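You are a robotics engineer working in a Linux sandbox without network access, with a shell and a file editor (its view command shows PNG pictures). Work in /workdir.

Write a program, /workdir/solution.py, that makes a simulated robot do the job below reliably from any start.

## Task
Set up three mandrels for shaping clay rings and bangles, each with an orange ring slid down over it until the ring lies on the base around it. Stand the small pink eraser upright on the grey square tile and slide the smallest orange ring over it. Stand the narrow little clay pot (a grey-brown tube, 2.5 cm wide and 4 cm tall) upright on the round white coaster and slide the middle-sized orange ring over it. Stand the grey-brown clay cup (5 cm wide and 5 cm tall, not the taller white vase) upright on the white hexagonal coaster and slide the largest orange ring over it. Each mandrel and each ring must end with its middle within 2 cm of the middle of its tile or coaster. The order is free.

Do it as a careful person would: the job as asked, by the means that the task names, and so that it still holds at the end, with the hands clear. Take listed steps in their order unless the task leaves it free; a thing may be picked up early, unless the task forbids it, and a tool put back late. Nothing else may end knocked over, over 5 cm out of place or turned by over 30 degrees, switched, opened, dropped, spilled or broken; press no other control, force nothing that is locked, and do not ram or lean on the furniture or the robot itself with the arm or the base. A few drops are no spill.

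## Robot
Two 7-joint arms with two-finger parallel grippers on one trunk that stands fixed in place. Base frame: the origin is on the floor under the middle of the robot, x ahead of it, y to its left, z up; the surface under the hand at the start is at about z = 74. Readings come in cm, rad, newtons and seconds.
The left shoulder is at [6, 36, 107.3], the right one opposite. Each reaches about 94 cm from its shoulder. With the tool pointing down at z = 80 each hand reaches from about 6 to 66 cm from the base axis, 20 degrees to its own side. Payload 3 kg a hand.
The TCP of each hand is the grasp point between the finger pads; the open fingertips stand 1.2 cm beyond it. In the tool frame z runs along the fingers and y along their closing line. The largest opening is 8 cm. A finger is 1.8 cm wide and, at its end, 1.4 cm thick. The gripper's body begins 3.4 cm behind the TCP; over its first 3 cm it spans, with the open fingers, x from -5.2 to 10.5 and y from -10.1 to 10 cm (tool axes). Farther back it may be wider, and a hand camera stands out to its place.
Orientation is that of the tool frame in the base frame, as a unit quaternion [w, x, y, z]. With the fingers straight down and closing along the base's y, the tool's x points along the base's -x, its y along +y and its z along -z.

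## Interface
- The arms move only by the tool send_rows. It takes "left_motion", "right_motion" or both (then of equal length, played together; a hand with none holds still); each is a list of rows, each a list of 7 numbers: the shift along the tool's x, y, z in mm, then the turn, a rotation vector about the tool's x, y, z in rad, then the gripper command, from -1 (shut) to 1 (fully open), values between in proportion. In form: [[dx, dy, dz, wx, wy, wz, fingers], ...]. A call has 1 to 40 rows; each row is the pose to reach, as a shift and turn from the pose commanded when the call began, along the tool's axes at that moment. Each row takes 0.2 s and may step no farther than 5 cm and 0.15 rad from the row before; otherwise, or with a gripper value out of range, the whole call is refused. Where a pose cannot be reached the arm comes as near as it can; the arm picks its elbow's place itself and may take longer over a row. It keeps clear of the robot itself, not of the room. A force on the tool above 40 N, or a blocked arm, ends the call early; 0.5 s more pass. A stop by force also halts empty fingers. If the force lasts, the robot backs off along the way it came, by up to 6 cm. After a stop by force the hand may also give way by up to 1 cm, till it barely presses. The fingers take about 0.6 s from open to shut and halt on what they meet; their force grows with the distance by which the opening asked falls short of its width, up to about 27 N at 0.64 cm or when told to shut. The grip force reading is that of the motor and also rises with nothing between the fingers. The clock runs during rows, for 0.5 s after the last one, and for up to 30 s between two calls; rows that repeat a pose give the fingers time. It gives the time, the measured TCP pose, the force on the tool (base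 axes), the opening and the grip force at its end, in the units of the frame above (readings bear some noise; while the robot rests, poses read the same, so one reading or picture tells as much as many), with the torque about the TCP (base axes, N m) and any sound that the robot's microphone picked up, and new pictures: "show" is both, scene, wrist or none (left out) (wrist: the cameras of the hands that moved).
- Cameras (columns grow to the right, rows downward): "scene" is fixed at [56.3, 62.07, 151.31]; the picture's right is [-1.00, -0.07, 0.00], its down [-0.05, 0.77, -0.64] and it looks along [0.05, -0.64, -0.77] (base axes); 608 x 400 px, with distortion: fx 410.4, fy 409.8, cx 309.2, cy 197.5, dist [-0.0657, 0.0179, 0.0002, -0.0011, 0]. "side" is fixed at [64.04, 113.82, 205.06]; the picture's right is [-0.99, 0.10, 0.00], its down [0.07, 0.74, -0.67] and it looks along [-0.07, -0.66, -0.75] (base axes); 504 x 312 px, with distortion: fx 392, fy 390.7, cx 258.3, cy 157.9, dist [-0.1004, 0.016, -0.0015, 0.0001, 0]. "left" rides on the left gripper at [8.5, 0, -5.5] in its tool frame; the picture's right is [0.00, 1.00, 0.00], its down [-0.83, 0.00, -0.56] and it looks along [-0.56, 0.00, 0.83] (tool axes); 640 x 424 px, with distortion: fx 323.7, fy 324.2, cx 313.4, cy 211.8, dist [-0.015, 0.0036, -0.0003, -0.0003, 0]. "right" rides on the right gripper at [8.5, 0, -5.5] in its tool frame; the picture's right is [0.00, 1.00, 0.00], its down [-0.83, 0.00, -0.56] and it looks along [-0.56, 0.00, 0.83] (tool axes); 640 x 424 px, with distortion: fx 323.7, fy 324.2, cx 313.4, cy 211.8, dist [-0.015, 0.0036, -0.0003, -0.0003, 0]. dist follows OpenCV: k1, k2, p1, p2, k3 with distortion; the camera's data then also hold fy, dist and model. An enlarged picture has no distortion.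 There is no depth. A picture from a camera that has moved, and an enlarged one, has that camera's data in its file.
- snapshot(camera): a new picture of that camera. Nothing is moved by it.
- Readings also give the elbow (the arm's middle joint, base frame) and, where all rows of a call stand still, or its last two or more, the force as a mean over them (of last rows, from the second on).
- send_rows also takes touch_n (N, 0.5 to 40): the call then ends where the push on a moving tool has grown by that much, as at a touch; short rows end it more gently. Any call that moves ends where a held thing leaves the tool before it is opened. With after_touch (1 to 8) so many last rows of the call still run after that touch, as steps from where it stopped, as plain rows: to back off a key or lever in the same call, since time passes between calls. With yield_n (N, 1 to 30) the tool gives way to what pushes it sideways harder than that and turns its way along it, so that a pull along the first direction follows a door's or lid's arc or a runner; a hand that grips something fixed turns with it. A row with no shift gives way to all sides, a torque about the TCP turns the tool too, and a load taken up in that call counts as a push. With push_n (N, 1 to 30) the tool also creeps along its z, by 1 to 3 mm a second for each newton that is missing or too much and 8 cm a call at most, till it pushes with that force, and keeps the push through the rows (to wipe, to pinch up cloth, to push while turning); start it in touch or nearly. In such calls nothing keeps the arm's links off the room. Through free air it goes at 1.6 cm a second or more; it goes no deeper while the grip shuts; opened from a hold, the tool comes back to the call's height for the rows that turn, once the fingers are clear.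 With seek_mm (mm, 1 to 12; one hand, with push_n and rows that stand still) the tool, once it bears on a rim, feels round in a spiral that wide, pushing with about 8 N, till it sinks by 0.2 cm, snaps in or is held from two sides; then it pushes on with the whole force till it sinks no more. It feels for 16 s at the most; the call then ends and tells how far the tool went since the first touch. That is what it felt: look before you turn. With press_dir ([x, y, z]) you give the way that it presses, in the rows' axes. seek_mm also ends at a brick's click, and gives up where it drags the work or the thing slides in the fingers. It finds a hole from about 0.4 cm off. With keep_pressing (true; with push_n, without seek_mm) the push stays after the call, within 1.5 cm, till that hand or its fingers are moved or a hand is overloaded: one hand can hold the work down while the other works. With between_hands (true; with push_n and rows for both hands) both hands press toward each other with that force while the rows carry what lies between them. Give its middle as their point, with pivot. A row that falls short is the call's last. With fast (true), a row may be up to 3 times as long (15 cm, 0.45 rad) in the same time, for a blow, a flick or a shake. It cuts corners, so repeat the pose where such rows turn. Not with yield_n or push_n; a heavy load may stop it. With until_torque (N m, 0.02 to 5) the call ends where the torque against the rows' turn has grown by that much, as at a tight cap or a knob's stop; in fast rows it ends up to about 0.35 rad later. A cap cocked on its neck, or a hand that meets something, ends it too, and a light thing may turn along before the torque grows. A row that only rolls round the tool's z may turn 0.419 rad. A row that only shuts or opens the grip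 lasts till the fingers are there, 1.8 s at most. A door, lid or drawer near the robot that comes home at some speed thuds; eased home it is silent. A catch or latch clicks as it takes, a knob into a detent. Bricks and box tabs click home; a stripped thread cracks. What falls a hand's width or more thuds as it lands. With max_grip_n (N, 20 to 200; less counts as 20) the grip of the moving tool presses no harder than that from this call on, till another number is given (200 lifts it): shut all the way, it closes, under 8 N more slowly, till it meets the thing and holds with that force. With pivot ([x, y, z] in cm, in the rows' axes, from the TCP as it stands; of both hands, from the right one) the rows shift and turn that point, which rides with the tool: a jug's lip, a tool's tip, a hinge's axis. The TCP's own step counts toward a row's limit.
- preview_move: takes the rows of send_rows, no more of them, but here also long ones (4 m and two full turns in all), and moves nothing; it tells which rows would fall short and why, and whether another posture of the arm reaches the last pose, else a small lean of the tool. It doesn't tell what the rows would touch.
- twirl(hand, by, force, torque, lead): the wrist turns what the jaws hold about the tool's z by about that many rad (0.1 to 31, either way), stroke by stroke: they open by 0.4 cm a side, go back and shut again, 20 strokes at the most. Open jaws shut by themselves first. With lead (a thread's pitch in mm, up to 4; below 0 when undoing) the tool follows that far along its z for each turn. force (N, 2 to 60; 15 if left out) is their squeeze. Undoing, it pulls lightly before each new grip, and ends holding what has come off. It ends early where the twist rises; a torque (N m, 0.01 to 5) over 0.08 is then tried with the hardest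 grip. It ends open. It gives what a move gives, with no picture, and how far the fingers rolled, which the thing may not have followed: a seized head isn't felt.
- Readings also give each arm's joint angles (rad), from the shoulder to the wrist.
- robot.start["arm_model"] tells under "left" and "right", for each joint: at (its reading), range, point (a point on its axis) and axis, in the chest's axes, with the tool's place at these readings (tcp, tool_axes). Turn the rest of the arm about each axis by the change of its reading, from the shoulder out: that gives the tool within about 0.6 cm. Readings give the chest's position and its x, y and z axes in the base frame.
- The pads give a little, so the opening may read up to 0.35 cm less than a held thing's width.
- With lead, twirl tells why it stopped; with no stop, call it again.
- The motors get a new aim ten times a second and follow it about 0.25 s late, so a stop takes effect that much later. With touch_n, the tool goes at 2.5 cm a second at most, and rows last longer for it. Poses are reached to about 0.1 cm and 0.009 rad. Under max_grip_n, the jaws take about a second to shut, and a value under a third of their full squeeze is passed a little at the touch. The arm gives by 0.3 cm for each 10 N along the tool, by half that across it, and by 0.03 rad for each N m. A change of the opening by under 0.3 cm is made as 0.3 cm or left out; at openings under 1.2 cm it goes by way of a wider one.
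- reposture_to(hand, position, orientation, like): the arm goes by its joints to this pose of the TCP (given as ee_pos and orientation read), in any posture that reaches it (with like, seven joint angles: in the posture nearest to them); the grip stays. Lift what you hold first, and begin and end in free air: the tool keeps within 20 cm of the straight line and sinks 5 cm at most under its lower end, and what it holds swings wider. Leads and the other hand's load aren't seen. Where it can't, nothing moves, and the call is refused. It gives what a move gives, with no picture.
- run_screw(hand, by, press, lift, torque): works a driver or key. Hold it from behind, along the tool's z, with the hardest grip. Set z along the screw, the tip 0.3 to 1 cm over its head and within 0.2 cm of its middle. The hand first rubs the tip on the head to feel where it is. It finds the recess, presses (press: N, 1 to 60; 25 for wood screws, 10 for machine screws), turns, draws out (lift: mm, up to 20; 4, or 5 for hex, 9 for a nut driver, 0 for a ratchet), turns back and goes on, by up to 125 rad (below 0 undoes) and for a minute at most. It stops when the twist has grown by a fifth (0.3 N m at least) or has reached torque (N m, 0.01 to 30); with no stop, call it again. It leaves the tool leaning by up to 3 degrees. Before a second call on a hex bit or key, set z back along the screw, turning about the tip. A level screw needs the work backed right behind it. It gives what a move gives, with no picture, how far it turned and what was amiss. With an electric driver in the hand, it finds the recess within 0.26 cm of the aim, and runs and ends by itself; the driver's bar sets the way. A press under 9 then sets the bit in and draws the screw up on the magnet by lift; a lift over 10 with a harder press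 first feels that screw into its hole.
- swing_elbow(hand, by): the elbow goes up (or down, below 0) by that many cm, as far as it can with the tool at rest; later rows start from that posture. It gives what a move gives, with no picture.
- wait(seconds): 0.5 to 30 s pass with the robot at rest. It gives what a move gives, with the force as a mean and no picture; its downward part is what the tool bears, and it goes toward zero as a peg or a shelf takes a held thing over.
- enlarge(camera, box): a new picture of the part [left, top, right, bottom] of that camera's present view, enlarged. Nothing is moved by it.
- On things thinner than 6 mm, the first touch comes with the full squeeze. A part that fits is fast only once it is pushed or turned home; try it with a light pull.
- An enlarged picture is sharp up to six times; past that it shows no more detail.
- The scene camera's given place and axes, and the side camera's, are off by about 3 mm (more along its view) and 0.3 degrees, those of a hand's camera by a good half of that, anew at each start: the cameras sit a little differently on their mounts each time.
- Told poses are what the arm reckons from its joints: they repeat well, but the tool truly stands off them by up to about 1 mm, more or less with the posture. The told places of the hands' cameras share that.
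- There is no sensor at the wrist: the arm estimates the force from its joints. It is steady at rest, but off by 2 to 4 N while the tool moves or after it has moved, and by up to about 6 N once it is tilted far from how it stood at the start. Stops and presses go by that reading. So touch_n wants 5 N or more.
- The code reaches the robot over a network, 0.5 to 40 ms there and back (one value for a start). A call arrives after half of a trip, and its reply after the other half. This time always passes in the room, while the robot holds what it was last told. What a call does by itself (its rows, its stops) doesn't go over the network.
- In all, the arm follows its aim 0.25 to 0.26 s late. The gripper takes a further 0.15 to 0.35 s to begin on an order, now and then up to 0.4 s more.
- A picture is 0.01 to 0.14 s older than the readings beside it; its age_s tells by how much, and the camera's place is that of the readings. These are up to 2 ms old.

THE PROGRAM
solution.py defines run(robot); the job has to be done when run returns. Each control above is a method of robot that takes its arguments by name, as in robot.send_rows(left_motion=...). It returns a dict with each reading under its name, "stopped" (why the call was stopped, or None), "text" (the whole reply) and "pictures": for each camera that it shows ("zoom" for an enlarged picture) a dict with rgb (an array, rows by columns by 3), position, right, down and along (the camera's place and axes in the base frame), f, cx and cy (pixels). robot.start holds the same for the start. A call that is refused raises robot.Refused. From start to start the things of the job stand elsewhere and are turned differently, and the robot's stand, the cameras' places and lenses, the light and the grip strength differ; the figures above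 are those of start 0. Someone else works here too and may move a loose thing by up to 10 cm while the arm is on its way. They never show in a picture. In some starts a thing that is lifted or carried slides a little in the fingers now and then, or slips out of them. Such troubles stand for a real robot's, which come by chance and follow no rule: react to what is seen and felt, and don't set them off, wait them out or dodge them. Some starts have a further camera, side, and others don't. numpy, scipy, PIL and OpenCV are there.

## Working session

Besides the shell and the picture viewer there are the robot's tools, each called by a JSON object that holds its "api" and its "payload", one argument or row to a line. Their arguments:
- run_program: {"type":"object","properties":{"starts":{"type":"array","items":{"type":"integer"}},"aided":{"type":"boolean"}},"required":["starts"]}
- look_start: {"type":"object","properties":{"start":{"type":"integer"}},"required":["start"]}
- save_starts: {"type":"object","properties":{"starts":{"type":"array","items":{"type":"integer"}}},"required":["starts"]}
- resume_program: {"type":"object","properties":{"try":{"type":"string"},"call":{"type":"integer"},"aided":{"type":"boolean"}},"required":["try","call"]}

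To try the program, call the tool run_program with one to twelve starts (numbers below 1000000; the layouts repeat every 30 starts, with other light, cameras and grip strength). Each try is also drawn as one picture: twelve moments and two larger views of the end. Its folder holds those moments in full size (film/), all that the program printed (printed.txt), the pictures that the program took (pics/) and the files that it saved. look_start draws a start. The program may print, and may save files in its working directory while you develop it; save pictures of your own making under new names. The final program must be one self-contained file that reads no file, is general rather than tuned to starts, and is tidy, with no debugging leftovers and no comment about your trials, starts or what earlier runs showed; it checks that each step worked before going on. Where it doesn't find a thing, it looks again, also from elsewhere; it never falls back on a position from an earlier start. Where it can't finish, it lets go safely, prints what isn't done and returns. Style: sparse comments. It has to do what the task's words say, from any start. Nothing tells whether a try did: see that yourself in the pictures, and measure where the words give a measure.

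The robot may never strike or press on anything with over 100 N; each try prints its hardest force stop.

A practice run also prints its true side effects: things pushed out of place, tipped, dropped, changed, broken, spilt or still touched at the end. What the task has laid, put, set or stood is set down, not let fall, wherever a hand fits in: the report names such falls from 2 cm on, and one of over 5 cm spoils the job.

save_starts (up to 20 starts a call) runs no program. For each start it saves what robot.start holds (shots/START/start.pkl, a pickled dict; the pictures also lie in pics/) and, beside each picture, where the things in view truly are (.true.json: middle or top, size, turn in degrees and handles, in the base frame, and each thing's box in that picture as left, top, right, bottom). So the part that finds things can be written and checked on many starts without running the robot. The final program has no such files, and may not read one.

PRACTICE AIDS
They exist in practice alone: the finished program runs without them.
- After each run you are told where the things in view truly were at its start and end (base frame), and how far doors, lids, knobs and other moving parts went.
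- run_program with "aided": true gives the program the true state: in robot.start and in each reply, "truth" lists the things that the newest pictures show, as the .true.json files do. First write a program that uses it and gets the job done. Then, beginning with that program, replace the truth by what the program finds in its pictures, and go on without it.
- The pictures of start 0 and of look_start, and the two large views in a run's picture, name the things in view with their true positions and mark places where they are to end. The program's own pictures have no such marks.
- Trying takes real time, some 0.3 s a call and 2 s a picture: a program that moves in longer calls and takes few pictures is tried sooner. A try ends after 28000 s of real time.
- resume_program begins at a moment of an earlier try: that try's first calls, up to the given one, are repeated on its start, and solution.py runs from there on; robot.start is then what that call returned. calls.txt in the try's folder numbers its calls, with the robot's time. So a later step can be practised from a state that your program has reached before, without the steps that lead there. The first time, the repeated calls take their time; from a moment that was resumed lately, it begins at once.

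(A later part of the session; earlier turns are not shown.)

```bash
cd /workdir; ls dev dev/src; wc -l dev/src/*.py; cat dev/src/a_head.py dev/src/c_room.py
```

```text
dev:
D0.pkl
D12.pkl
D13.pkl
D16.pkl
D25.pkl
D26.pkl
D29.pkl
D4.pkl
D5.pkl
D7.pkl
D8.pkl
D9.pkl
__pycache__
base.py
build.py
cache
core.py
ed.py
edge.py
harness.py
ik_test.py
lg.py
m1.png
m2.png
m3.png
ml.py
mont.py
mv.py
off.py
probe_flap.py
probe_grip.py
probe_hand.py
probe_survey.py
probe_swing.py
show.py
sim.py
sim2.py
simall.sh
simsome.sh
src
st.sh
st1.py
st2.py
stress.py
summ.py
summ.txt
summ2.py
t2.py
t3.py
t_base.py
t_base2.py
t_cal.py
t_cal2.py
t_cand.py
t_cand2.py
t_cart.py
t_ch.py
t_ch2.py
t_ch3.py
t_depth.py
t_find.py
t_find2.py
t_fing.py
t_fit.py
t_flap.py
t_g.py
t_hand.py
t_ik.py
t_j.py
t_loc.py
t_loc2.py
t_loc3.py
t_mem.py
t_ph.py
t_plan.py
t_prof.py
t_prof2.py
t_room.py
t_self.py
t_self2.py
t_tile.py
t_true.py
t_v.py
truth.py
vis.py
wrapper.py

dev/src:
a_head.py
b_view.py
bb_find.py
c_room.py
d_arm.py
e_plan.py
f_job.py
  171 dev/src/a_head.py
  155 dev/src/b_view.py
  202 dev/src/bb_find.py
  129 dev/src/c_room.py
  207 dev/src/d_arm.py
  246 dev/src/e_plan.py
  317 dev/src/f_job.py
 1427 total
"""Stand three mandrels on their bases and slide an orange ring down over each.

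Lengths are in cm. A pose is [x, y, z, yaw, tilt] in the base frame, angles in degrees: the jaws
close along a level line, and a positive tilt raises the side that carries the hand camera.
"""
import contextlib
import itertools
from dataclasses import dataclass, field, replace

import cv2
import numpy as np
from scipy import ndimage, optimize
from scipy.spatial.transform import Rotation

TABLE = 74.0
BENCH_DEPTH = 44.0
WALL_GAP = 5.0
SHOULDER = (6.0, 36.0)
UP = np.array([0.0, 0.0, 1.0])
PAD = np.array([0.0, 0.0, 0.35])
TINT = np.array([[1, 0, 0], [-1, -1, 0.15], [0, 1, 0]])
HANDS = ('left', 'right')
SIDE = {'left': 1, 'right': -1}


@dataclass(frozen=True)
class Kind:
    """Profile: (radius, level) up the outside. Tint: redness, blueness and lightness, less the bench's."""
    label: str
    profile: tuple
    tint: tuple
    contrast: float
    bore: float = 0.0
    grip_depth: float = 0.0
    corners: int = 0

    @property
    def radius(self):
        return max(self.profile)[0]

    @property
    def height(self):
        return self.profile[-1][1]


PINK, ORANGE, CLAY = (0.28, -0.06, -0.01), (0.31, -0.22, -0.03), (0, 0.025, -0.05)
GREY, WHITE = (-0.01, 0.02, 0), (-0.08, 0.12, 0.05)
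KINDS = {
    'large': Kind('largest ring', ((3.08, 0), (3.24, 1.8), (3.24, 2)), ORANGE, 0.68, 2.96, 0.25),
    'middle': Kind('middle-sized ring', ((2.3, 0), (2.43, 1.8), (2.43, 2)), ORANGE, 0.68, 2.18, 0.5),
    'small': Kind('smallest ring', ((1.57, 0), (1.72, 1.8), (1.72, 2)), ORANGE, 0.68, 1.47, 0.5),
    'cup': Kind('clay cup', ((2.2, 0), (2.42, 4.8), (2.3, 5.0)), CLAY, 0.55, 1.9, 1.3),
    'pot': Kind('clay pot', ((1.11, 0), (1.18, 0.2), (1.2, 3.8), (1.05, 3.95)), CLAY, 0.62, 0.9, 1.1),
    'eraser': Kind('pink eraser', ((0.8, 0), (0.86, 0.6), (0.86, 1.6), (0.65, 2.15), (0.33, 2.4)), PINK, 0.62, 0, 0.85),
    'hex': Kind('hexagonal coaster', ((3.65, 0), (3.8, 0.56), (3.67, 0.7)), WHITE, 0.66, corners=6),
    'round': Kind('round coaster', ((3.52, 0), (3.8, 0.58), (3.7, 0.7)), WHITE, 0.66),
    'tile': Kind('square tile', ((4.45, 0), (4.75, 0.45), (4.62, 0.7)), GREY, 0.47, corners=4),
}
SETS = (('tile', 'eraser', 'small'), ('round', 'pot', 'middle'), ('hex', 'cup', 'large'))
BASES, MANDRELS, RINGS = zip(*SETS)


class Trouble(Exception):
    """A step went wrong in a way that planning again may mend, after a look round the spot if one is given."""

    def __init__(self, what, spot=None):
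        super().__init__(what)
        self.spot = spot


@dataclass(eq=False)
class Thing:
    name: str
    centre: np.ndarray
    axes: np.ndarray = field(default_factory=lambda: np.eye(3))

    @property
    def axis(self):
        return self.axes[:, 2]

    @property
    def kind(self):
        return KINDS[self.name]

    @property
    def upright(self):
        return self.axis[2] > 0.97

    @property
    def rise(self):
        """Height of the middle over the lowest point."""
        steep = min(abs(self.axis[2]), 1.0)
        return steep * self.kind.height / 2 + np.sqrt(1 - steep ** 2) * self.kind.radius

    @property
    def top(self):
        return self.centre[2] + self.rise

    @property
    def foot(self):
        return self.centre[2] - self.rise

    def apart(self, other):
        return np.linalg.norm(self.centre[:2] - other.centre[:2])

    def distance(self, points):
        local = (points - self.centre) @ self.axes
        across, over = np.hypot(local[..., 0], local[..., 1]), abs(local[..., 2]) - self.kind.height / 2
        out = across - self.kind.radius
        if self.name in RINGS:
            out = np.maximum(out, self.kind.bore - across)
        return np.hypot(np.maximum(out, 0), np.maximum(over, 0)) + np.minimum(np.maximum(out, over), 0)

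    def circle(self, radius, level, count=32):
        """The corners of a loop round the axis, at a level over the foot."""
        angle = np.linspace(0, 2 * np.pi, self.kind.corners or count, endpoint=False)
        local = np.column_stack([radius * np.cos(angle), radius * np.sin(angle), 0 * angle + level - self.kind.height / 2])
        return self.centre + local @ self.axes.T

    def carried(self, origin, axes):
        return Thing(self.name, origin + axes @ self.centre, axes @ self.axes)

    def relative(self, origin, axes):
        return Thing(self.name, (self.centre - origin) @ axes, axes.T @ self.axes)


def turning(vector):
    return Rotation.from_rotvec(vector).as_matrix()


def standing(name, spot, floor=TABLE, turn=0.0):
    return Thing(name, np.array([spot[0], spot[1], floor + KINDS[name].height / 2]), turning(turn * UP))


def lying(name, spot, floor=TABLE, turn=0.0):
    return Thing(name, np.array([spot[0], spot[1], floor + KINDS[name].radius]), turning(turn * UP) @ turning([0, np.pi / 2, 0]))


def unit(vector):
    return vector / (np.linalg.norm(vector, axis=-1, keepdims=True) + 1e-9)


def camera_side(yaw):
    yaw = np.radians(yaw)
    return np.stack([-np.cos(yaw), -np.sin(yaw), np.zeros_like(yaw)], -1)


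def tool_axes(poses):
    side, tilt = camera_side(poses[..., 3]), np.radians(poses[..., 4:])
    x, z = side * np.cos(tilt) + UP * np.sin(tilt), side * np.sin(tilt) - UP * np.cos(tilt)
    return np.stack([x, np.cross(z, x), z], -1)


def to_base(poses, points):
    return poses[..., None, :3] + points @ np.swapaxes(tool_axes(poses), -1, -2)


def shifted(poses, shift):
    poses = poses + np.zeros(np.shape(shift)[:-1] + (5,))
    poses[..., :3] += shift
    return poses


def between(first, last, count):
    return np.linspace(*np.broadcast_arrays(first, last), count, axis=-2)


def grid(*axes):
    return np.array(list(itertools.product(*axes)), float)


class Carton:
    """The open cardboard box. Its flaps overhang the bench, and are given a wide berth on their outer sides."""
    name = 'carton'
    SIZE = np.array([12.1, 6.8, 12.4])
    FLAP = 6.75
    FLAPS = (((0, 1, 0), 78), ((0, -1, 0), 26), ((-1, 0, 0), 22), ((1, 0, 0), 48))

    def __init__(self, x, y, turn):
        origin, turned = np.array([x, y, TABLE]), turning(turn * UP)
        self.slabs, self.points = [(origin + self.SIZE * UP / 2, turned, self.SIZE * [1, 1, 0.5])], []
        for out, angle in self.FLAPS:
            out, across, angle = np.array(out), np.cross(out, UP), np.radians(angle)
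            along = out * np.sin(angle) + UP * np.cos(angle)
            middle = origin + turned @ (out * (self.SIZE - 0.15) + UP * (self.SIZE[2] - 0.3 * abs(out[0])) + along * self.FLAP / 2)
            axes = turned @ np.column_stack([along, across, np.cross(along, across)])
            half = np.array([self.FLAP / 2, abs(across) @ self.SIZE - 0.15, 1.1])
            self.slabs.append((middle + 0.7 * axes[:, 2], axes, half))
            self.points.extend(middle + grid(np.linspace(-0.9, 0.9, 4), np.linspace(-0.95, 0.95, 8), [0]) * half @ axes.T)

    def distance(self, points):
        return np.min([np.linalg.norm(np.maximum(abs((points - middle) @ axes) - half, 0), axis=-1)
                       for middle, axes, half in self.slabs], 0)

    def hide_in(self, view):
        for middle, axes, half in self.slabs:
            view.hide(middle + grid(*[(-1, 1)] * 3) * half @ axes.T)


def find_carton(points):
    """Matches the flaps to the high stereo points."""
    corner, cell, shape = np.array([20, -70, TABLE + 8]), 0.5, (160, 280, 28)
    cells = np.rint((points - corner) / cell).astype(int)
    solid = np.zeros(shape, bool)
    solid[tuple(cells[((cells >= 0) & (cells < shape)).all(1)].T)] = True
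    near = np.exp(-(ndimage.distance_transform_edt(~solid) * cell / 0.8) ** 2).astype(np.float32)
    model, best, place = np.array(Carton(0, 0, 0).points), 0.0, None
    for turn in np.radians(range(0, 360, 4)):
        offsets = np.rint((model @ turning(-turn * UP) - corner * UP) / cell).astype(int)
        match = sum(np.roll(near[..., z], (-x, -y), (0, 1)) for x, y, z in offsets) / len(offsets)
        if match.max() > best:
            best, place = match.max(), np.append(corner[:2] + cell * np.argwhere(match == match.max())[0], turn)

    def worth(trials):
        flaps = model @ turning(-trials[:, 2:] * UP) + (trials * [1, 1, 0])[:, None]
        return ndimage.map_coordinates(near, ((flaps - corner) / cell).T, order=1).sum(0)

    return Carton(*climb(worth, place, np.diag([0.1, 0.1, 0.001]), [0] * 3)[0]) if best > 0.4 else None


class Room:
    """Distance fields to the clutter, the wall and the things of the job."""
    CELL = 0.5
    SHAPE = (128, 256, 60)

    def __init__(self, edge, stereo, points, carton, things):
        self.edge = edge
        self.corner = np.array([edge - 56, -64, TABLE], np.float32)
        self.cells = self.corner + self.CELL * np.moveaxis(np.indices(self.SHAPE, np.float32), 0, -1)
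        agree, through = stereo.votes(points)
        sure = (points[:, 2] < TABLE + 7) | (agree > 2 + through)
        points = points[sure & (points[:, 0] > edge - BENCH_DEPTH) & (points[:, 0] < edge - 1.5)]
        if carton:
            points = points[carton.distance(points) > np.where(points[:, 2] > TABLE + 7, 3.0, 0.5)]
        count = np.zeros(self.SHAPE, np.float32)
        np.add.at(count, self.index(points), 1)
        density = ndimage.uniform_filter(count, 3)
        # Low clutter is the median height of a column; tall things may overhang what is seen under them.
        above = ndimage.uniform_filter(count[..., 9::-1].cumsum(-1)[..., ::-1], (3, 3, 1))
        low = (above > 0.5 * above[..., :1]) & (above > 3)
        self.bare = low[..., 0] & ~low[..., 1] & self.wooden(stereo.views)
        low[..., :2] = low[..., 2:3]
        tall = (count > 0) & (density > 0.5)
        tall[..., :8] = False
        solid = np.maximum.accumulate(tall[..., ::-1], -1)[..., ::-1]
        hidden = solid & ~tall
        agree, through = stereo.votes(self.cells[hidden])
        solid[hidden] = through < 2 + agree
        solid[..., :4] = solid[..., 4:5]
        solid = ndimage.binary_opening(solid, np.ones((2, 2, 2)))
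        solid[..., :10] |= low
        solid |= tall
        for thing in things:
            near = self.around(thing, 14)
            solid[near] &= thing.distance(self.cells[near]) > 1.3
        self.clutter = (ndimage.distance_transform_edt(~solid) * self.CELL).astype(np.float32)
        if carton:
            self.clutter = np.minimum(self.clutter, [carton.distance(layer) for layer in self.cells], dtype=np.float32)
        self.field = self.clutter

    def wooden(self, views):
        votes = 0
        for view in views:
            log, free = (view.from_above(image, TABLE, self.corner, self.SHAPE, self.CELL) for image in (view.log, view.free))
            votes = votes + free * np.where((abs(log @ TINT - view.wood) < [0.07, 0.09, 0.07]).all(-1), 1, -1)
        return ndimage.median_filter(votes, 3) > 0

    def index(self, points):
        cells = np.rint((points - self.corner) / self.CELL).astype(np.int32)
        return tuple(np.clip(cells[..., axis], 0, size - 1) for axis, size in enumerate(self.SHAPE))

    def around(self, thing, cells):
        return tuple(slice(max(middle - cells, 0), middle + cells) for middle in self.index(thing.centre))

    def furnish(self, things):
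        self.field = self.clutter.copy()
        for thing in things:
            near = self.around(thing, 26)
            lenience = 0.6 if thing.name in BASES else 0.0
            self.field[near] = np.minimum(self.field[near], thing.distance(self.cells[near]) + lenience)

    def gap(self, points):
        cells = np.moveaxis((points - self.corner) / self.CELL, -1, 0)
        gap = ndimage.map_coordinates(self.field, cells, order=1, mode='nearest')
        return np.minimum(np.minimum(gap, self.to_wall(points)), self.to_shoulders(points))

    @staticmethod
    def to_shoulders(points):
        return np.hypot(points[..., 0] - SHOULDER[0], abs(points[..., 1]) - SHOULDER[1]) - 12.5

    def to_wall(self, points):
        return self.edge + WALL_GAP - 0.3 - points[..., 0]

    def floor(self, reach):
        """For each column, the height from which up all is at least this far from anything."""
        blocked = self.field < reach
        top = self.SHAPE[2] - blocked[..., ::-1].argmax(-1)
        return TABLE + np.maximum(blocked.any(-1) * top * self.CELL, reach)
```

```bash
cd /workdir; cat dev/src/d_arm.py
```

```text
# The left hand as spheres (x, y, z, radius) in the tool frame; the right one is its mirror image.
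LEFT_HAND = np.vstack([
    grid((-1.3, 0, 1.3), np.linspace(-9.6, 9.6, 15), [-3.9], [0.5]),
    grid([0], np.linspace(-7.9, 7.9, 11), (-5.6, -7.3, -8.8), [2.2]),
    grid((-1, 1), (-1, 1), [-9.8], [2.2]),
    grid((-4.7, -3.5), (-1, 1), (-4.8, -6.3, -7.8), [0.5]),
    [(x, y, z, 0.5) for x, z in ((9.5, -5.3), (10.2, -6.5), (9, -7.4), (8.1, -6.1)) for y in (-0.8, 0.8)],
    [(x, 0, z, 0.5) for x, z in ((3.6, -9), (5, -8.3), (6.5, -7.5))],
    [(3.9 * np.cos(angle), 3.9 * np.sin(angle), -11.5, 0.5) for angle in np.radians(range(0, 360, 24))],
    grid((-1.3, 1.3), (4.5, 6.6), [-13], [2.2]),
    [(0, y, z, 0.5) for y, z in ((-5, -11.9), (-6.5, -11.9), (-8, -11.9), (-9.5, -11.1), (-9.7, -9.6))],
    grid([0], [0], (-14, -17, -20, -23, -26), [4.4]),
])
HAND_SHAPE = {hand: LEFT_HAND * [1, side, 1, 1] for hand, side in SIDE.items()}
WRIST_RADIUS = 6.0


def fingers(width, load=None):
    outline = ((0.3, 0.9), (1.1, 0.9), (0.3, 0.2), (1.1, 0.2), (1.3, -0.5), (1.8, -1.3), (2.3, -2.1), (2.3, -3.0))
    points = [[x, side * (width / 2 + y), z] for x in (-0.6, 0.6) for side in (-1, 1) for y, z in outline]
    if load:
        for level in (0.3, load.kind.height - 0.3):
            points.extend(load.circle(load.kind.radius - 0.3, level, 10))
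    return np.column_stack([points, np.full(len(points), 0.3)])


def upright_tilt(axis):
    """The hand's tilt at which an axis given in the tool frame points straight up."""
    return np.degrees(np.arctan2(axis[..., 0], -axis[..., 2]))


class Arm:
    """Predicts the joints along hand paths, by the least joint motion as the controller does."""

    def __init__(self, model, origin, axes):
        self.zero, self.limits = np.array(model['at']), np.array(model['range'])
        self.pivots = origin + np.array(model['point']) @ axes
        self.hinges = unit(np.array(model['axis']) @ axes)
        self.tcp = origin + np.array(model['tcp']) @ axes
        self.tool = (np.array(model['tool_axes']) @ axes).T

    def forward(self, joints):
        turn, shift, pivots, hinges = np.tile(np.eye(3), (len(joints), 1, 1)), 0.0, [], []
        for pivot, hinge, angle in zip(self.pivots, self.hinges, (joints - self.zero).T):
            pivots.append(turn @ pivot + shift)
            hinges.append(turn @ hinge)
            turn = turn @ Rotation.from_rotvec(angle[:, None] * hinge).as_matrix()
            shift = pivots[-1] - turn @ pivot
        return turn @ self.tcp + shift, turn @ self.tool, np.stack(pivots, 1), np.stack(hinges, 1)

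    def facing(self, spots):
        """Joints and poses with the elbow on top, the fingers down and the arm turned toward each spot."""
        offsets = spots[:, :2] - self.pivots[0, :2]
        joints = np.outer(np.arctan2(offsets[:, 1], offsets[:, 0]), [-1, 0, 0, 0, 0, 0, -1]) + [0, -0.1, 0, 2.1, 0, np.pi - 2, 0]
        return joints, np.pad(self.forward(joints)[0], ((0, 0), (0, 2)))

    def reach(self, paths):
        """Strain and wrist places along paths that are approached in that posture."""
        joints, poses = self.facing(paths[:, 0])
        strain, wrists = self.follow(joints, np.concatenate([between(poses, paths[:, 0], 16), paths], 1))
        return strain[:, 16:], wrists[:, 16:]

    def step(self, joints, places, axes, freedom):
        place, tool, pivots, hinges = self.forward(joints)
        error = np.hstack([(places - place) / 30, np.cross(tool, axes, axis=1).sum(2) / 2])
        motion = np.concatenate([np.cross(hinges, place[:, None] - pivots) / 30, hinges], 2) * np.array(freedom)[:, None]
        change = motion @ np.linalg.solve(np.swapaxes(motion, 1, 2) @ motion + 1e-3 * np.eye(6), error[..., None])
        return joints + np.clip(change[..., 0], -0.5, 0.5)

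    def untwisted(self, joints):
        """Joints with the upper arm turned back as far as a straight joint move keeps the hand in its place."""
        place, axes = self.forward(joints[None])[:2]
        best = joints
        for _ in range(12):
            turned = self.step(best + joints[2] / 12 * np.array([[1, 0, -1, 0, 0, 0, 0]]), place, axes, [1, 1, 0, 1, 1, 1, 1])
            if np.linalg.norm(self.forward((joints + turned) / 2)[0] - place) > 0.5 or abs(turned[0, 4]) > max(abs(best[4]), 1.2):
                break
            best = turned[0]
        return best

    def unwinding(self, joints, place):
        """Joints that lift the hand to a place with a stiff wrist, and then lead to the plain posture."""
        lifted = joints[None]
        for _ in range(40):
            lifted = self.step(lifted, place, self.forward(lifted)[1], [1, 1, 0, 1, 0, 0, 0])
        return np.vstack([between(joints, lifted[0], 3)[1:], between(lifted[0], self.facing(place[None])[0][0], 4)[1:]])

    def follow(self, joints, paths, twist=0.3):
        """Strain, and the places of wrist and lower forearm, at each pose of each path."""
        track = [joints + np.zeros((len(paths), 1))]
        for poses in np.swapaxes(paths, 0, 1):
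            track.append(self.step(track[-1], poses[:, :3], tool_axes(poses), [1, 1, twist, 1, 1, 1, 1]))
        joints = np.stack(track[1:], 1)
        place, _, pivots, _ = (part.reshape(paths.shape[:2] + part.shape[1:]) for part in self.forward(joints.reshape(-1, 7)))
        slack = np.minimum(joints - self.limits[:, 0], self.limits[:, 1] - joints)
        slack[..., 3] = np.minimum(slack[..., 3], (joints[..., 3] - 0.6) / 1.5)
        slack[..., 4] = (slack[..., 4] - 0.5) / 2
        miss = np.linalg.norm(place - paths[..., :3], axis=-1)
        strain = 20 * np.exp(np.minimum(-slack / 0.1, 4)).sum(-1) + 20 * np.maximum(miss - 2, 0)
        return strain, pivots[:, :, 4:5] + np.array([[0], [0.25]]) * (pivots[:, :, 3:4] - pivots[:, :, 4:5])


@dataclass
class Shot:
    hand: str
    picture: dict
    origin: np.ndarray
    axes: np.ndarray
    width: float


class Body:
    """The robot's arms, grippers and hand cameras."""

    def __init__(self, robot):
        self.robot, self.state = robot, dict(robot.start)
        chest = np.array(self.state['chest position']), np.array(self.state['chest axes'])
        self.arms = {hand: Arm(self.state['arm_model'][hand], *chest) for hand in HANDS}
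        self.yaw = dict.fromkeys(HANDS, 0.0)
        self.asked = dict.fromkeys(HANDS, 8.0)
        self.stuck = set()
        self.wood = dict.fromkeys(HANDS, np.zeros(3))
        self.mount = {hand: (self.state['pictures'][hand]['position'] - self.tool(hand)[0]) @ self.tool(hand)[1] for hand in HANDS}

    def tool(self, hand):
        turn = Rotation.from_quat(np.roll(self.state[hand + '_orientation'], -1))
        return np.array(self.state[hand + '_ee_pos']), turn.as_matrix()

    def pose(self, hand):
        origin, axes = self.tool(hand)
        yaw = np.degrees(np.arctan2(-axes[0, 1], axes[1, 1]))
        return np.array([*origin, self.yaw[hand] + (yaw - self.yaw[hand] + 180) % 360 - 180, upright_tilt(axes[2])])

    def joints(self, hand):
        return np.array(self.state[hand + '_joint angles'])

    def width(self, hand):
        return self.state[hand + '_width']

    def rows(self, hand, poses):
        origin, axes = self.tool(hand)
        turns = Rotation.from_matrix(axes.T @ tool_axes(poses)).as_rotvec()
        return np.column_stack([(poses[:, :3] - origin) @ axes * 10, turns, np.full(len(poses), self.asked[hand] / 4 - 1)]).tolist()

    def send(self, paths, **guard):
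        try:
            reply = self.robot.send_rows(**{hand + '_motion': self.rows(hand, poses) for hand, poses in paths.items()}, **guard)
        except self.robot.Refused as refusal:
            raise Trouble(f'a move was refused: {refusal}') from refusal
        self.state.update(reply)
        for hand, poses in paths.items():
            self.yaw[hand] = poses[np.linalg.norm(tool_axes(poses) - self.tool(hand)[1], axis=(1, 2)).argmin(), 3]
        return reply['stopped']

    def move(self, paths, speed=3.5, free=False, **guard):
        """Follows a list of poses with each hand named, resting at sharp corners. False if it is stopped."""
        paths = {hand: np.vstack([self.pose(hand), path]) for hand, path in paths.items()}
        steps = np.array([np.diff(path, axis=0) for path in paths.values()])
        lengths = np.linalg.norm(steps[..., :3], axis=-1)
        times = np.maximum(lengths / speed, np.linalg.norm(steps[..., 3:], axis=-1) / 7).max(0) + 1e-3
        bends = (unit(steps[:, 1:, :3]) * unit(steps[:, :-1, :3])).sum(-1)
        rests = np.append(1.5 * ((bends < 0.6) & (lengths[:, :-1] > 0.8)).any(0), 1.0) + 1e-3
        clock = np.append(0, np.column_stack([times, rests]).cumsum())
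        ticks = np.linspace(0, clock[-1], int(clock[-1]) + 2)[1:]
        for part in np.array_split(ticks, len(ticks) // (7 if free else 25) + 1):
            rows = {hand: np.column_stack([np.interp(part, clock, np.repeat(values, 2)[1:]) for values in path.T])
                    for hand, path in paths.items()}
            if self.send(rows, **guard):
                return False
            for hand, poses in rows.items():
                if np.linalg.norm(self.pose(hand)[:3] - poses[-1, :3]) > 0.8:
                    self.stuck.add(hand)
                    raise Trouble(f'the {hand} arm fell short')
                if free and abs(self.joints(hand)[2]) > 0.4:
                    self.reposture(hand, self.arms[hand].untwisted(self.joints(hand)), *self.tool(hand))
        return True

    def reposture(self, hand, joints, origin, axes):
        orientation = np.roll(Rotation.from_matrix(axes).as_quat(), 1)
        with contextlib.suppress(self.robot.Refused):
            self.state.update(self.robot.reposture_to(hand=hand, position=origin.tolist(), orientation=orientation.tolist(), like=joints.tolist()))

    def unwind(self, hand, place):
        track = self.arms[hand].unwinding(self.joints(hand), place)
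        for joints, origin, axes in zip(track, *self.arms[hand].forward(track)[:2]):
            self.reposture(hand, joints, origin, axes)
        self.yaw[hand] = 0.0
        self.stuck.discard(hand)

    def grip(self, hand, width):
        self.asked[hand] = width
        self.send({hand: np.tile(self.pose(hand), (3, 1))})

    def shoot(self, hand, picture=None):
        return Shot(hand, picture or self.robot.snapshot(camera=hand)['pictures'][hand], *self.tool(hand), self.width(hand))

    def view(self, shot):
        view = View(shot.picture, shot.origin + shot.axes @ self.mount[shot.hand], self.wood[shot.hand])
        view.hide_fingers(shot.origin, shot.axes, shot.width)
        return view

    def calibrate(self, shots):
        """Learns a camera's colour cast and true place from pictures of the bench made with open jaws."""
        last, images = shots[-1], np.array([shot.picture['rgb'] for shot in shots])
        self.wood[last.hand] = np.median(np.log(images[:, :300:5, ::5] + 10.0) @ TINT, (0, 1, 2))
        mean = View({**last.picture, 'rgb': images.mean(0).astype(np.uint8)}, last.origin + last.axes @ self.mount[last.hand], 0)
        self.mount[last.hand] += pad_shift(mean, last.origin, last.axes, last.width) @ last.axes
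```

```bash
cd /workdir; cat dev/src/e_plan.py
```

```text
@dataclass
class Route:
    """The way out from a grasp or a set-down: low, lifted, moved aside, and high enough to look."""
    hand: str
    poses: np.ndarray
    cost: float

    def moved(self, shift):
        return replace(self, poses=shifted(self.poses, shift))


@dataclass
class Goal:
    """Where a thing is to go: round a mandrel, off the middle of a base, or to a spot on the bench."""
    base: str = None
    mandrel: str = None
    spot: np.ndarray = field(default_factory=lambda: np.zeros(2))

    def point(self, things):
        if not self.base:
            return np.append(self.spot, TABLE)
        return np.append(things[self.mandrel or self.base].centre[:2] + self.spot, things[self.base].top)


@dataclass
class Plan:
    name: str
    grasp: Route
    goal: Goal
    cost: float


def opening(thing):
    return min(2 * thing.kind.radius + 1.7, 8.0)


def grip_point(thing):
    if abs(thing.axis[2]) < 0.5:
        return thing.centre + thing.axis * (thing.kind.height / 2 - 1.1)
    return thing.centre + UP * (thing.rise - thing.kind.grip_depth)


def held(name, tilt):
    """An upright thing in the tool frame, as it is gripped at this tilt."""
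    thing, axes = standing(name, (0, 0)), tool_axes(np.array([0, 0, 0, 0, tilt], float))
    return thing.relative(grip_point(thing) - axes @ PAD, axes)


def cheapest(routes):
    return min(routes, key=lambda route: route.cost)


class Planner:
    EASY, TOO_RISKY, AWKWARD = 14.0, 120.0, 200.0
    TILTS = (-34, -30, -24, -17, -9, 0, 12, 24, 34)
    STEEP_TILTS = (-38, -31, -25, 0, 44, 50, 56)

    def __init__(self, room, body, things, failed):
        self.room, self.body, self.things, self.failed = room, body, things, failed

    def clear_of(self, *left_out):
        self.room.furnish(thing for name, thing in self.things.items() if name not in left_out)

    @staticmethod
    def yaws(hand):
        return -SIDE[hand] * np.arange(-90.0, 225, 10)

    def distrust(self, hand, poses):
        """A cost for poses like those at which something went wrong."""
        return sum(15 * np.exp(-(((poses - pose) / [4, 4, 6, 30, 20]) ** 2).sum(-1)) for other, pose in self.failed if other == hand)

    def burden(self, strain, wrists):
        gaps = self.room.gap(wrists).min((1, 2)) - WRIST_RADIUS
        return strain.max(1) + 30 * np.exp(-gaps / 0.7)

    def routes(self, hand, lows, load, lift, look):
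        """The safest route for each low pose, with the load given in the tool frame."""
        away = camera_side(lows[:, 3]) * np.where(lows[:, 4:] > 0, -1, 1)
        aside = np.array([0.0, 3, 5.5])[:, None, None]
        shifts = [0 * aside * UP, (0 * aside + lift) * UP, lift * UP + aside * (away + 0.35 * UP), (lift + look) * UP + aside * away]
        low, lifted, moved, high = (shifted(lows, shift) for shift in shifts)
        samples = np.concatenate([between(low, lifted, 2 + int(lift)), between(lifted, moved, 4)[..., 1:, :],
                                  between(moved, shifted(moved, 12 * UP), 7)[..., 1:, :]], -2)
        costs = 0.2 * aside[..., 0] + 0.6 * (lows[:, 4] / 20) ** 2
        for spheres, weight, scale in ((fingers(opening(load), load), 12, 0.3), (HAND_SHAPE[hand], 20, 0.45)):
            gaps = self.room.gap(to_base(samples, spheres[:, :3])) - spheres[:, 3]
            risks = weight * np.exp(np.minimum(-gaps.min(-1) / scale, 6))
            costs = costs + 0.5 * risks[..., :-5].max(-1) + 0.7 * risks[..., -6:].max(-1) + (gaps < 0).sum((-1, -2))
        spheres = np.vstack([fingers(opening(load)), HAND_SHAPE[hand]])
        over_table = (to_base(lows, spheres[:, :3])[..., 2] - spheres[:, 3]).min(-1) - TABLE
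        costs = costs + 10 * np.exp(np.minimum(-over_table / 0.15, 5))
        best = costs.argmin(0), np.arange(len(lows))
        poses = np.stack([low[best], lifted[best], moved[best], high[best]], 1)
        approach = np.concatenate([shifted(poses[:, 3:], [[[0, 0, 12], [0, 0, 6]]]), poses[:, [3, 2, 1, 0, 0]]], 1)
        across = np.maximum(-SIDE[hand] * lows[:, 1] - 8, 0)
        costs = costs[best] + self.burden(*self.body.arms[hand].reach(approach)) + (across / 8) ** 2
        costs += abs(lows[:, 3] + 40 * SIDE[hand]) / 300 + self.distrust(hand, lows)
        return [Route(hand, *pair) for pair in zip(poses, costs)]

    def grasps(self, hand, thing):
        self.clear_of(thing.name)
        yaws, tilts = self.yaws(hand), self.TILTS if thing.upright else self.STEEP_TILTS
        if abs(thing.axis[2]) < 0.5:
            yaws = np.degrees(np.arctan2(thing.axis[1], thing.axis[0])) + np.arange(-360, 361, 180)
            yaws = yaws[abs(yaws + 65 * SIDE[hand]) < 165]
        routes = []
        for tilt in tilts:
            lows = grid([0], [0], [0], yaws, [tilt])
            lows = shifted(lows, grip_point(thing) - tool_axes(lows) @ PAD)
            spheres = fingers(opening(thing))
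            lowest = (to_base(lows[0], spheres[:, :3])[:, 2] - spheres[:, 3]).min()
            lows[:, 2] += max(thing.foot + 0.3 - lowest, 0)
            load = thing.relative(lows[0, :3], tool_axes(lows[0]))
            routes.append(cheapest(self.routes(hand, lows, load, 0.5, 6.5)))
        return routes

    def low_poses(self, load, goal, yaws, tilt):
        """Poses that set the load down at the goal, and how far it must fall for the hand to miss the mandrel."""
        lows = grid([0], [0], [0], yaws, [tilt])
        axes = tool_axes(lows)
        lows = shifted(lows, goal.point(self.things) + load.carried(0, axes[0]).rise * UP - axes @ load.centre)
        fall, spheres = 0.0, to_base(lows[0], LEFT_HAND[:, :3])
        while goal.mandrel and (self.things[goal.mandrel].distance(spheres + fall * UP) - LEFT_HAND[:, 3]).min() < 0.3:
            fall += 0.1
        return shifted(lows, fall * UP), fall

    def set_downs(self, hand, load, goal, tilt):
        self.clear_of(load.name, goal.base, goal.mandrel)
        lows, fall = self.low_poses(load, goal, self.yaws(hand), tilt)
        lift, look = (KINDS[goal.mandrel].height + 0.6 - fall, 3.0) if goal.mandrel else (1.0, 3.5)
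        lean = abs(tilt - upright_tilt(load.axis))
        extra = 2 * fall ** 2 + (lean / (3 if goal.mandrel else 6)) ** 2
        return [replace(route, cost=route.cost + extra) for route in self.routes(hand, lows, load, lift, look)]

    def best_set_down(self, hand, load, goal):
        exact = upright_tilt(load.axis)
        tilts = np.unique(np.clip(exact + np.array([-8, -4, 0, 4, 8]), -42, 62))
        return cheapest(route for tilt in tilts for route in self.set_downs(hand, load, goal, tilt))

    def transfer(self, thing, goal):
        """The grasp from which the thing is brought to the goal most safely, and the cost of both ends."""
        best = None, np.inf
        for hand in HANDS:
            for grasp in sorted(self.grasps(hand, thing), key=lambda route: route.cost):
                if grasp.cost < best[1]:
                    load = thing.relative(grasp.poses[0, :3], tool_axes(grasp.poses[0]))
                    tilt = np.clip(upright_tilt(load.axis), -38, 58)
                    cost = grasp.cost + cheapest(self.set_downs(hand, load, goal, tilt)).cost
                    if cost < best[1]:
                        best = grasp, cost
        return best

    def plan(self, name, goal):
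        """How to bring a thing to its goal, by way of a free spot if that is safer."""
        thing = self.things[name]
        grasp, cost = self.transfer(thing, goal)
        spot = cost > self.EASY and goal.base and self.free_spot(name)
        if spot and np.linalg.norm(spot.spot - thing.centre[:2]) > 3:
            first, first_cost = self.transfer(thing, spot)
            total = first_cost + self.transfer(standing(name, spot.spot), goal)[1] + 4
            if total < cost:
                return Plan(name, first, spot, total)
        return Plan(name, grasp, goal, cost)

    def supposing(self, things):
        return Planner(self.room, self.body, {**self.things, **{thing.name: thing for thing in things}}, self.failed)

    def mandrel_goal(self, base, mandrel, ring):
        """Off the middle of the base where that leaves the hand more room to bring the ring."""
        slack = {'tile': 1.1, 'round': 1.0, 'hex': 0.4}[base]
        goals, costs = [], []
        for spot in np.vstack([[0, 0], slack * camera_side(np.arange(0.0, 360, 45))[:, :2]]):
            goals.append(Goal(base, spot=spot))
            point = goals[-1].point(self.things)
            after = self.supposing([standing(mandrel, point, point[2])])
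            costs.append(min(cheapest(after.set_downs(hand, held(ring, tilt), Goal(base, mandrel), tilt)).cost
                             for hand in HANDS for tilt in (-30, -17, 0, 24)) + spot @ spot)
            if costs[0] < 2.5:
                break
        return goals[np.argmin(costs)]

    def free_spot(self, name):
        """A bare, roomy place on the bench that both hands reach."""
        self.clear_of(name)
        spots = self.room.cells[:, :, 2]
        space = np.minimum(self.room.field[:, :, 2], ndimage.distance_transform_edt(self.room.bare) * self.room.CELL + 1.5)
        worth = (np.minimum(space - KINDS[name].radius, 3) + 0.3 * np.minimum(self.room.field[:, :, 16], 14)
                 - np.linalg.norm(spots[..., :2] - [min(self.room.edge - 22, 52), 0], axis=-1) ** 2 / 200)
        return Goal(spot=spots.reshape(-1, 3)[worth.argmax(), :2])

    def outlook(self, hands, spot, offset, load):
        """The hand and the pose from which a camera best looks down on a spot."""
        self.room.furnish([])
        options = []
        for hand in hands:
            poses = shifted(grid((0, -6), [0], TABLE + np.array([11, 16, 23]), self.yaws(hand)[::3], (0, 22)), np.append(spot[:2] + offset, 0))
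            spheres = np.vstack([fingers(8.0, load), HAND_SHAPE[hand]])
            strain, wrists = self.body.arms[hand].reach(poses[:, None])
            gaps = np.minimum((self.room.gap(to_base(poses, spheres[:, :3])) - spheres[:, 3]).min(1),
                              self.room.gap(wrists[:, -1]).min(1) - WRIST_RADIUS)
            eyes = to_base(poses, self.body.mount[hand][None])[:, 0]
            sight = self.room.gap(between(np.append(spot[:2], TABLE + 3), eyes, 30)).min(1)
            slant = np.linalg.norm(eyes[:, :2] - spot[:2] - offset, axis=1) / (eyes[:, 2] - TABLE)
            costs = (np.exp(np.minimum(5 - 2 * gaps, 8)) + 10 * np.exp(-sight) + strain[:, -1] + 3 * slant + 0.3 * poses[:, 2]
                     + abs(poses - self.body.pose(hand)) @ [0.05, 0.05, 0, 0.015, 0] + self.distrust(hand, poses)
                     + (max(-SIDE[hand] * spot[1] - 8, 0) / 8) ** 2)
            options.append((costs.min(), hand, poses[costs.argmin()]))
        return min(options, key=lambda option: option[0])[1:]

    def awkwardness(self, hand, paths, twist=1.0):
        return self.burden(*self.body.arms[hand].follow(self.body.joints(hand), paths, twist))

    def way(self, hand, onward, width, load):
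        """A path to the first of these poses, round or over all that is in the way, and low when the hand carries."""
        self.clear_of()
        start, goal = self.body.pose(hand), onward[0]
        spots = np.vstack([grid(self.room.edge - np.array([8, 16, 26, 36]), range(-30, 41, 10)), (start + goal)[:2] / 2])
        turns = [*between(start, goal, 3)[:, 3:], *between(start, goal, 3)[:, 3:] * [1, 0]]
        vias = np.unique([[*spot, max(start[2], goal[2]), *turn] for spot in spots for turn in turns], axis=0)
        paths = np.concatenate([between(start, vias, 24), between(vias, goal, 24)[:, 1:]], 1)
        spheres = np.vstack([fingers(width, load), HAND_SHAPE[hand]])
        wrists = self.body.arms[hand].follow(self.body.joints(hand), paths)[1]
        points = np.concatenate([to_base(paths, spheres[:, :3]), wrists], 2)
        radii = np.append(spheres[:, 3], [WRIST_RADIUS] * 2)
        back = np.maximum(radii + 1 - self.room.to_wall(points), 0).max(-1)
        paths[..., 0] -= back
        points[..., 0] -= back[..., None]
        short = np.full(back.shape, -np.inf)
        for radius in np.unique(radii):
            some = points[:, :, radii == radius]
            floor = np.maximum(self.room.floor(radius + 1.5), TABLE + radius + 2.4)
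            short = np.maximum(short, (floor[self.room.index(some)[:2]] - some[..., 2]).max(-1))
        need = paths[..., 2] + (short if load else np.maximum(short + 1.5, 0))
        need[:, [0, -1]] = np.maximum(need[:, [0, -1]], [start[2], goal[2]])
        steps = np.linalg.norm(np.diff(paths, axis=1, prepend=paths[:, :1]) * [1, 1, 0, 0.15, 0.2], axis=-1)
        along = steps.cumsum(1)
        paths[..., 2] = (need[:, None] - 0.8 * np.maximum(abs(along[:, None] - along[..., None]) - 2, 0)).max(-1)
        whole = np.concatenate([paths, np.tile(onward, (len(paths), 1, 1))], 1)
        awkward = np.array([self.awkwardness(hand, whole, twist) for twist in (0.35, 0.8)])
        costs = (steps * (1 + (paths[..., 2] - TABLE) * (0.3 if load else 0.02))).sum(1) + abs(np.diff(paths[..., 2])).sum(1)
        costs += 20 * np.maximum(radii + 1 - self.room.to_shoulders(points), 0).max(-1).sum(1)
        best = (costs + 25 * np.log1p(awkward / 8).sum(0)).argmin()
        path = paths[best]
        return np.vstack([shifted(start, (path[0, 2] - start[2]) * UP), path, shifted(goal, (path[-1, 2] - goal[2]) * UP), goal]), awkward[:, best].min()
```

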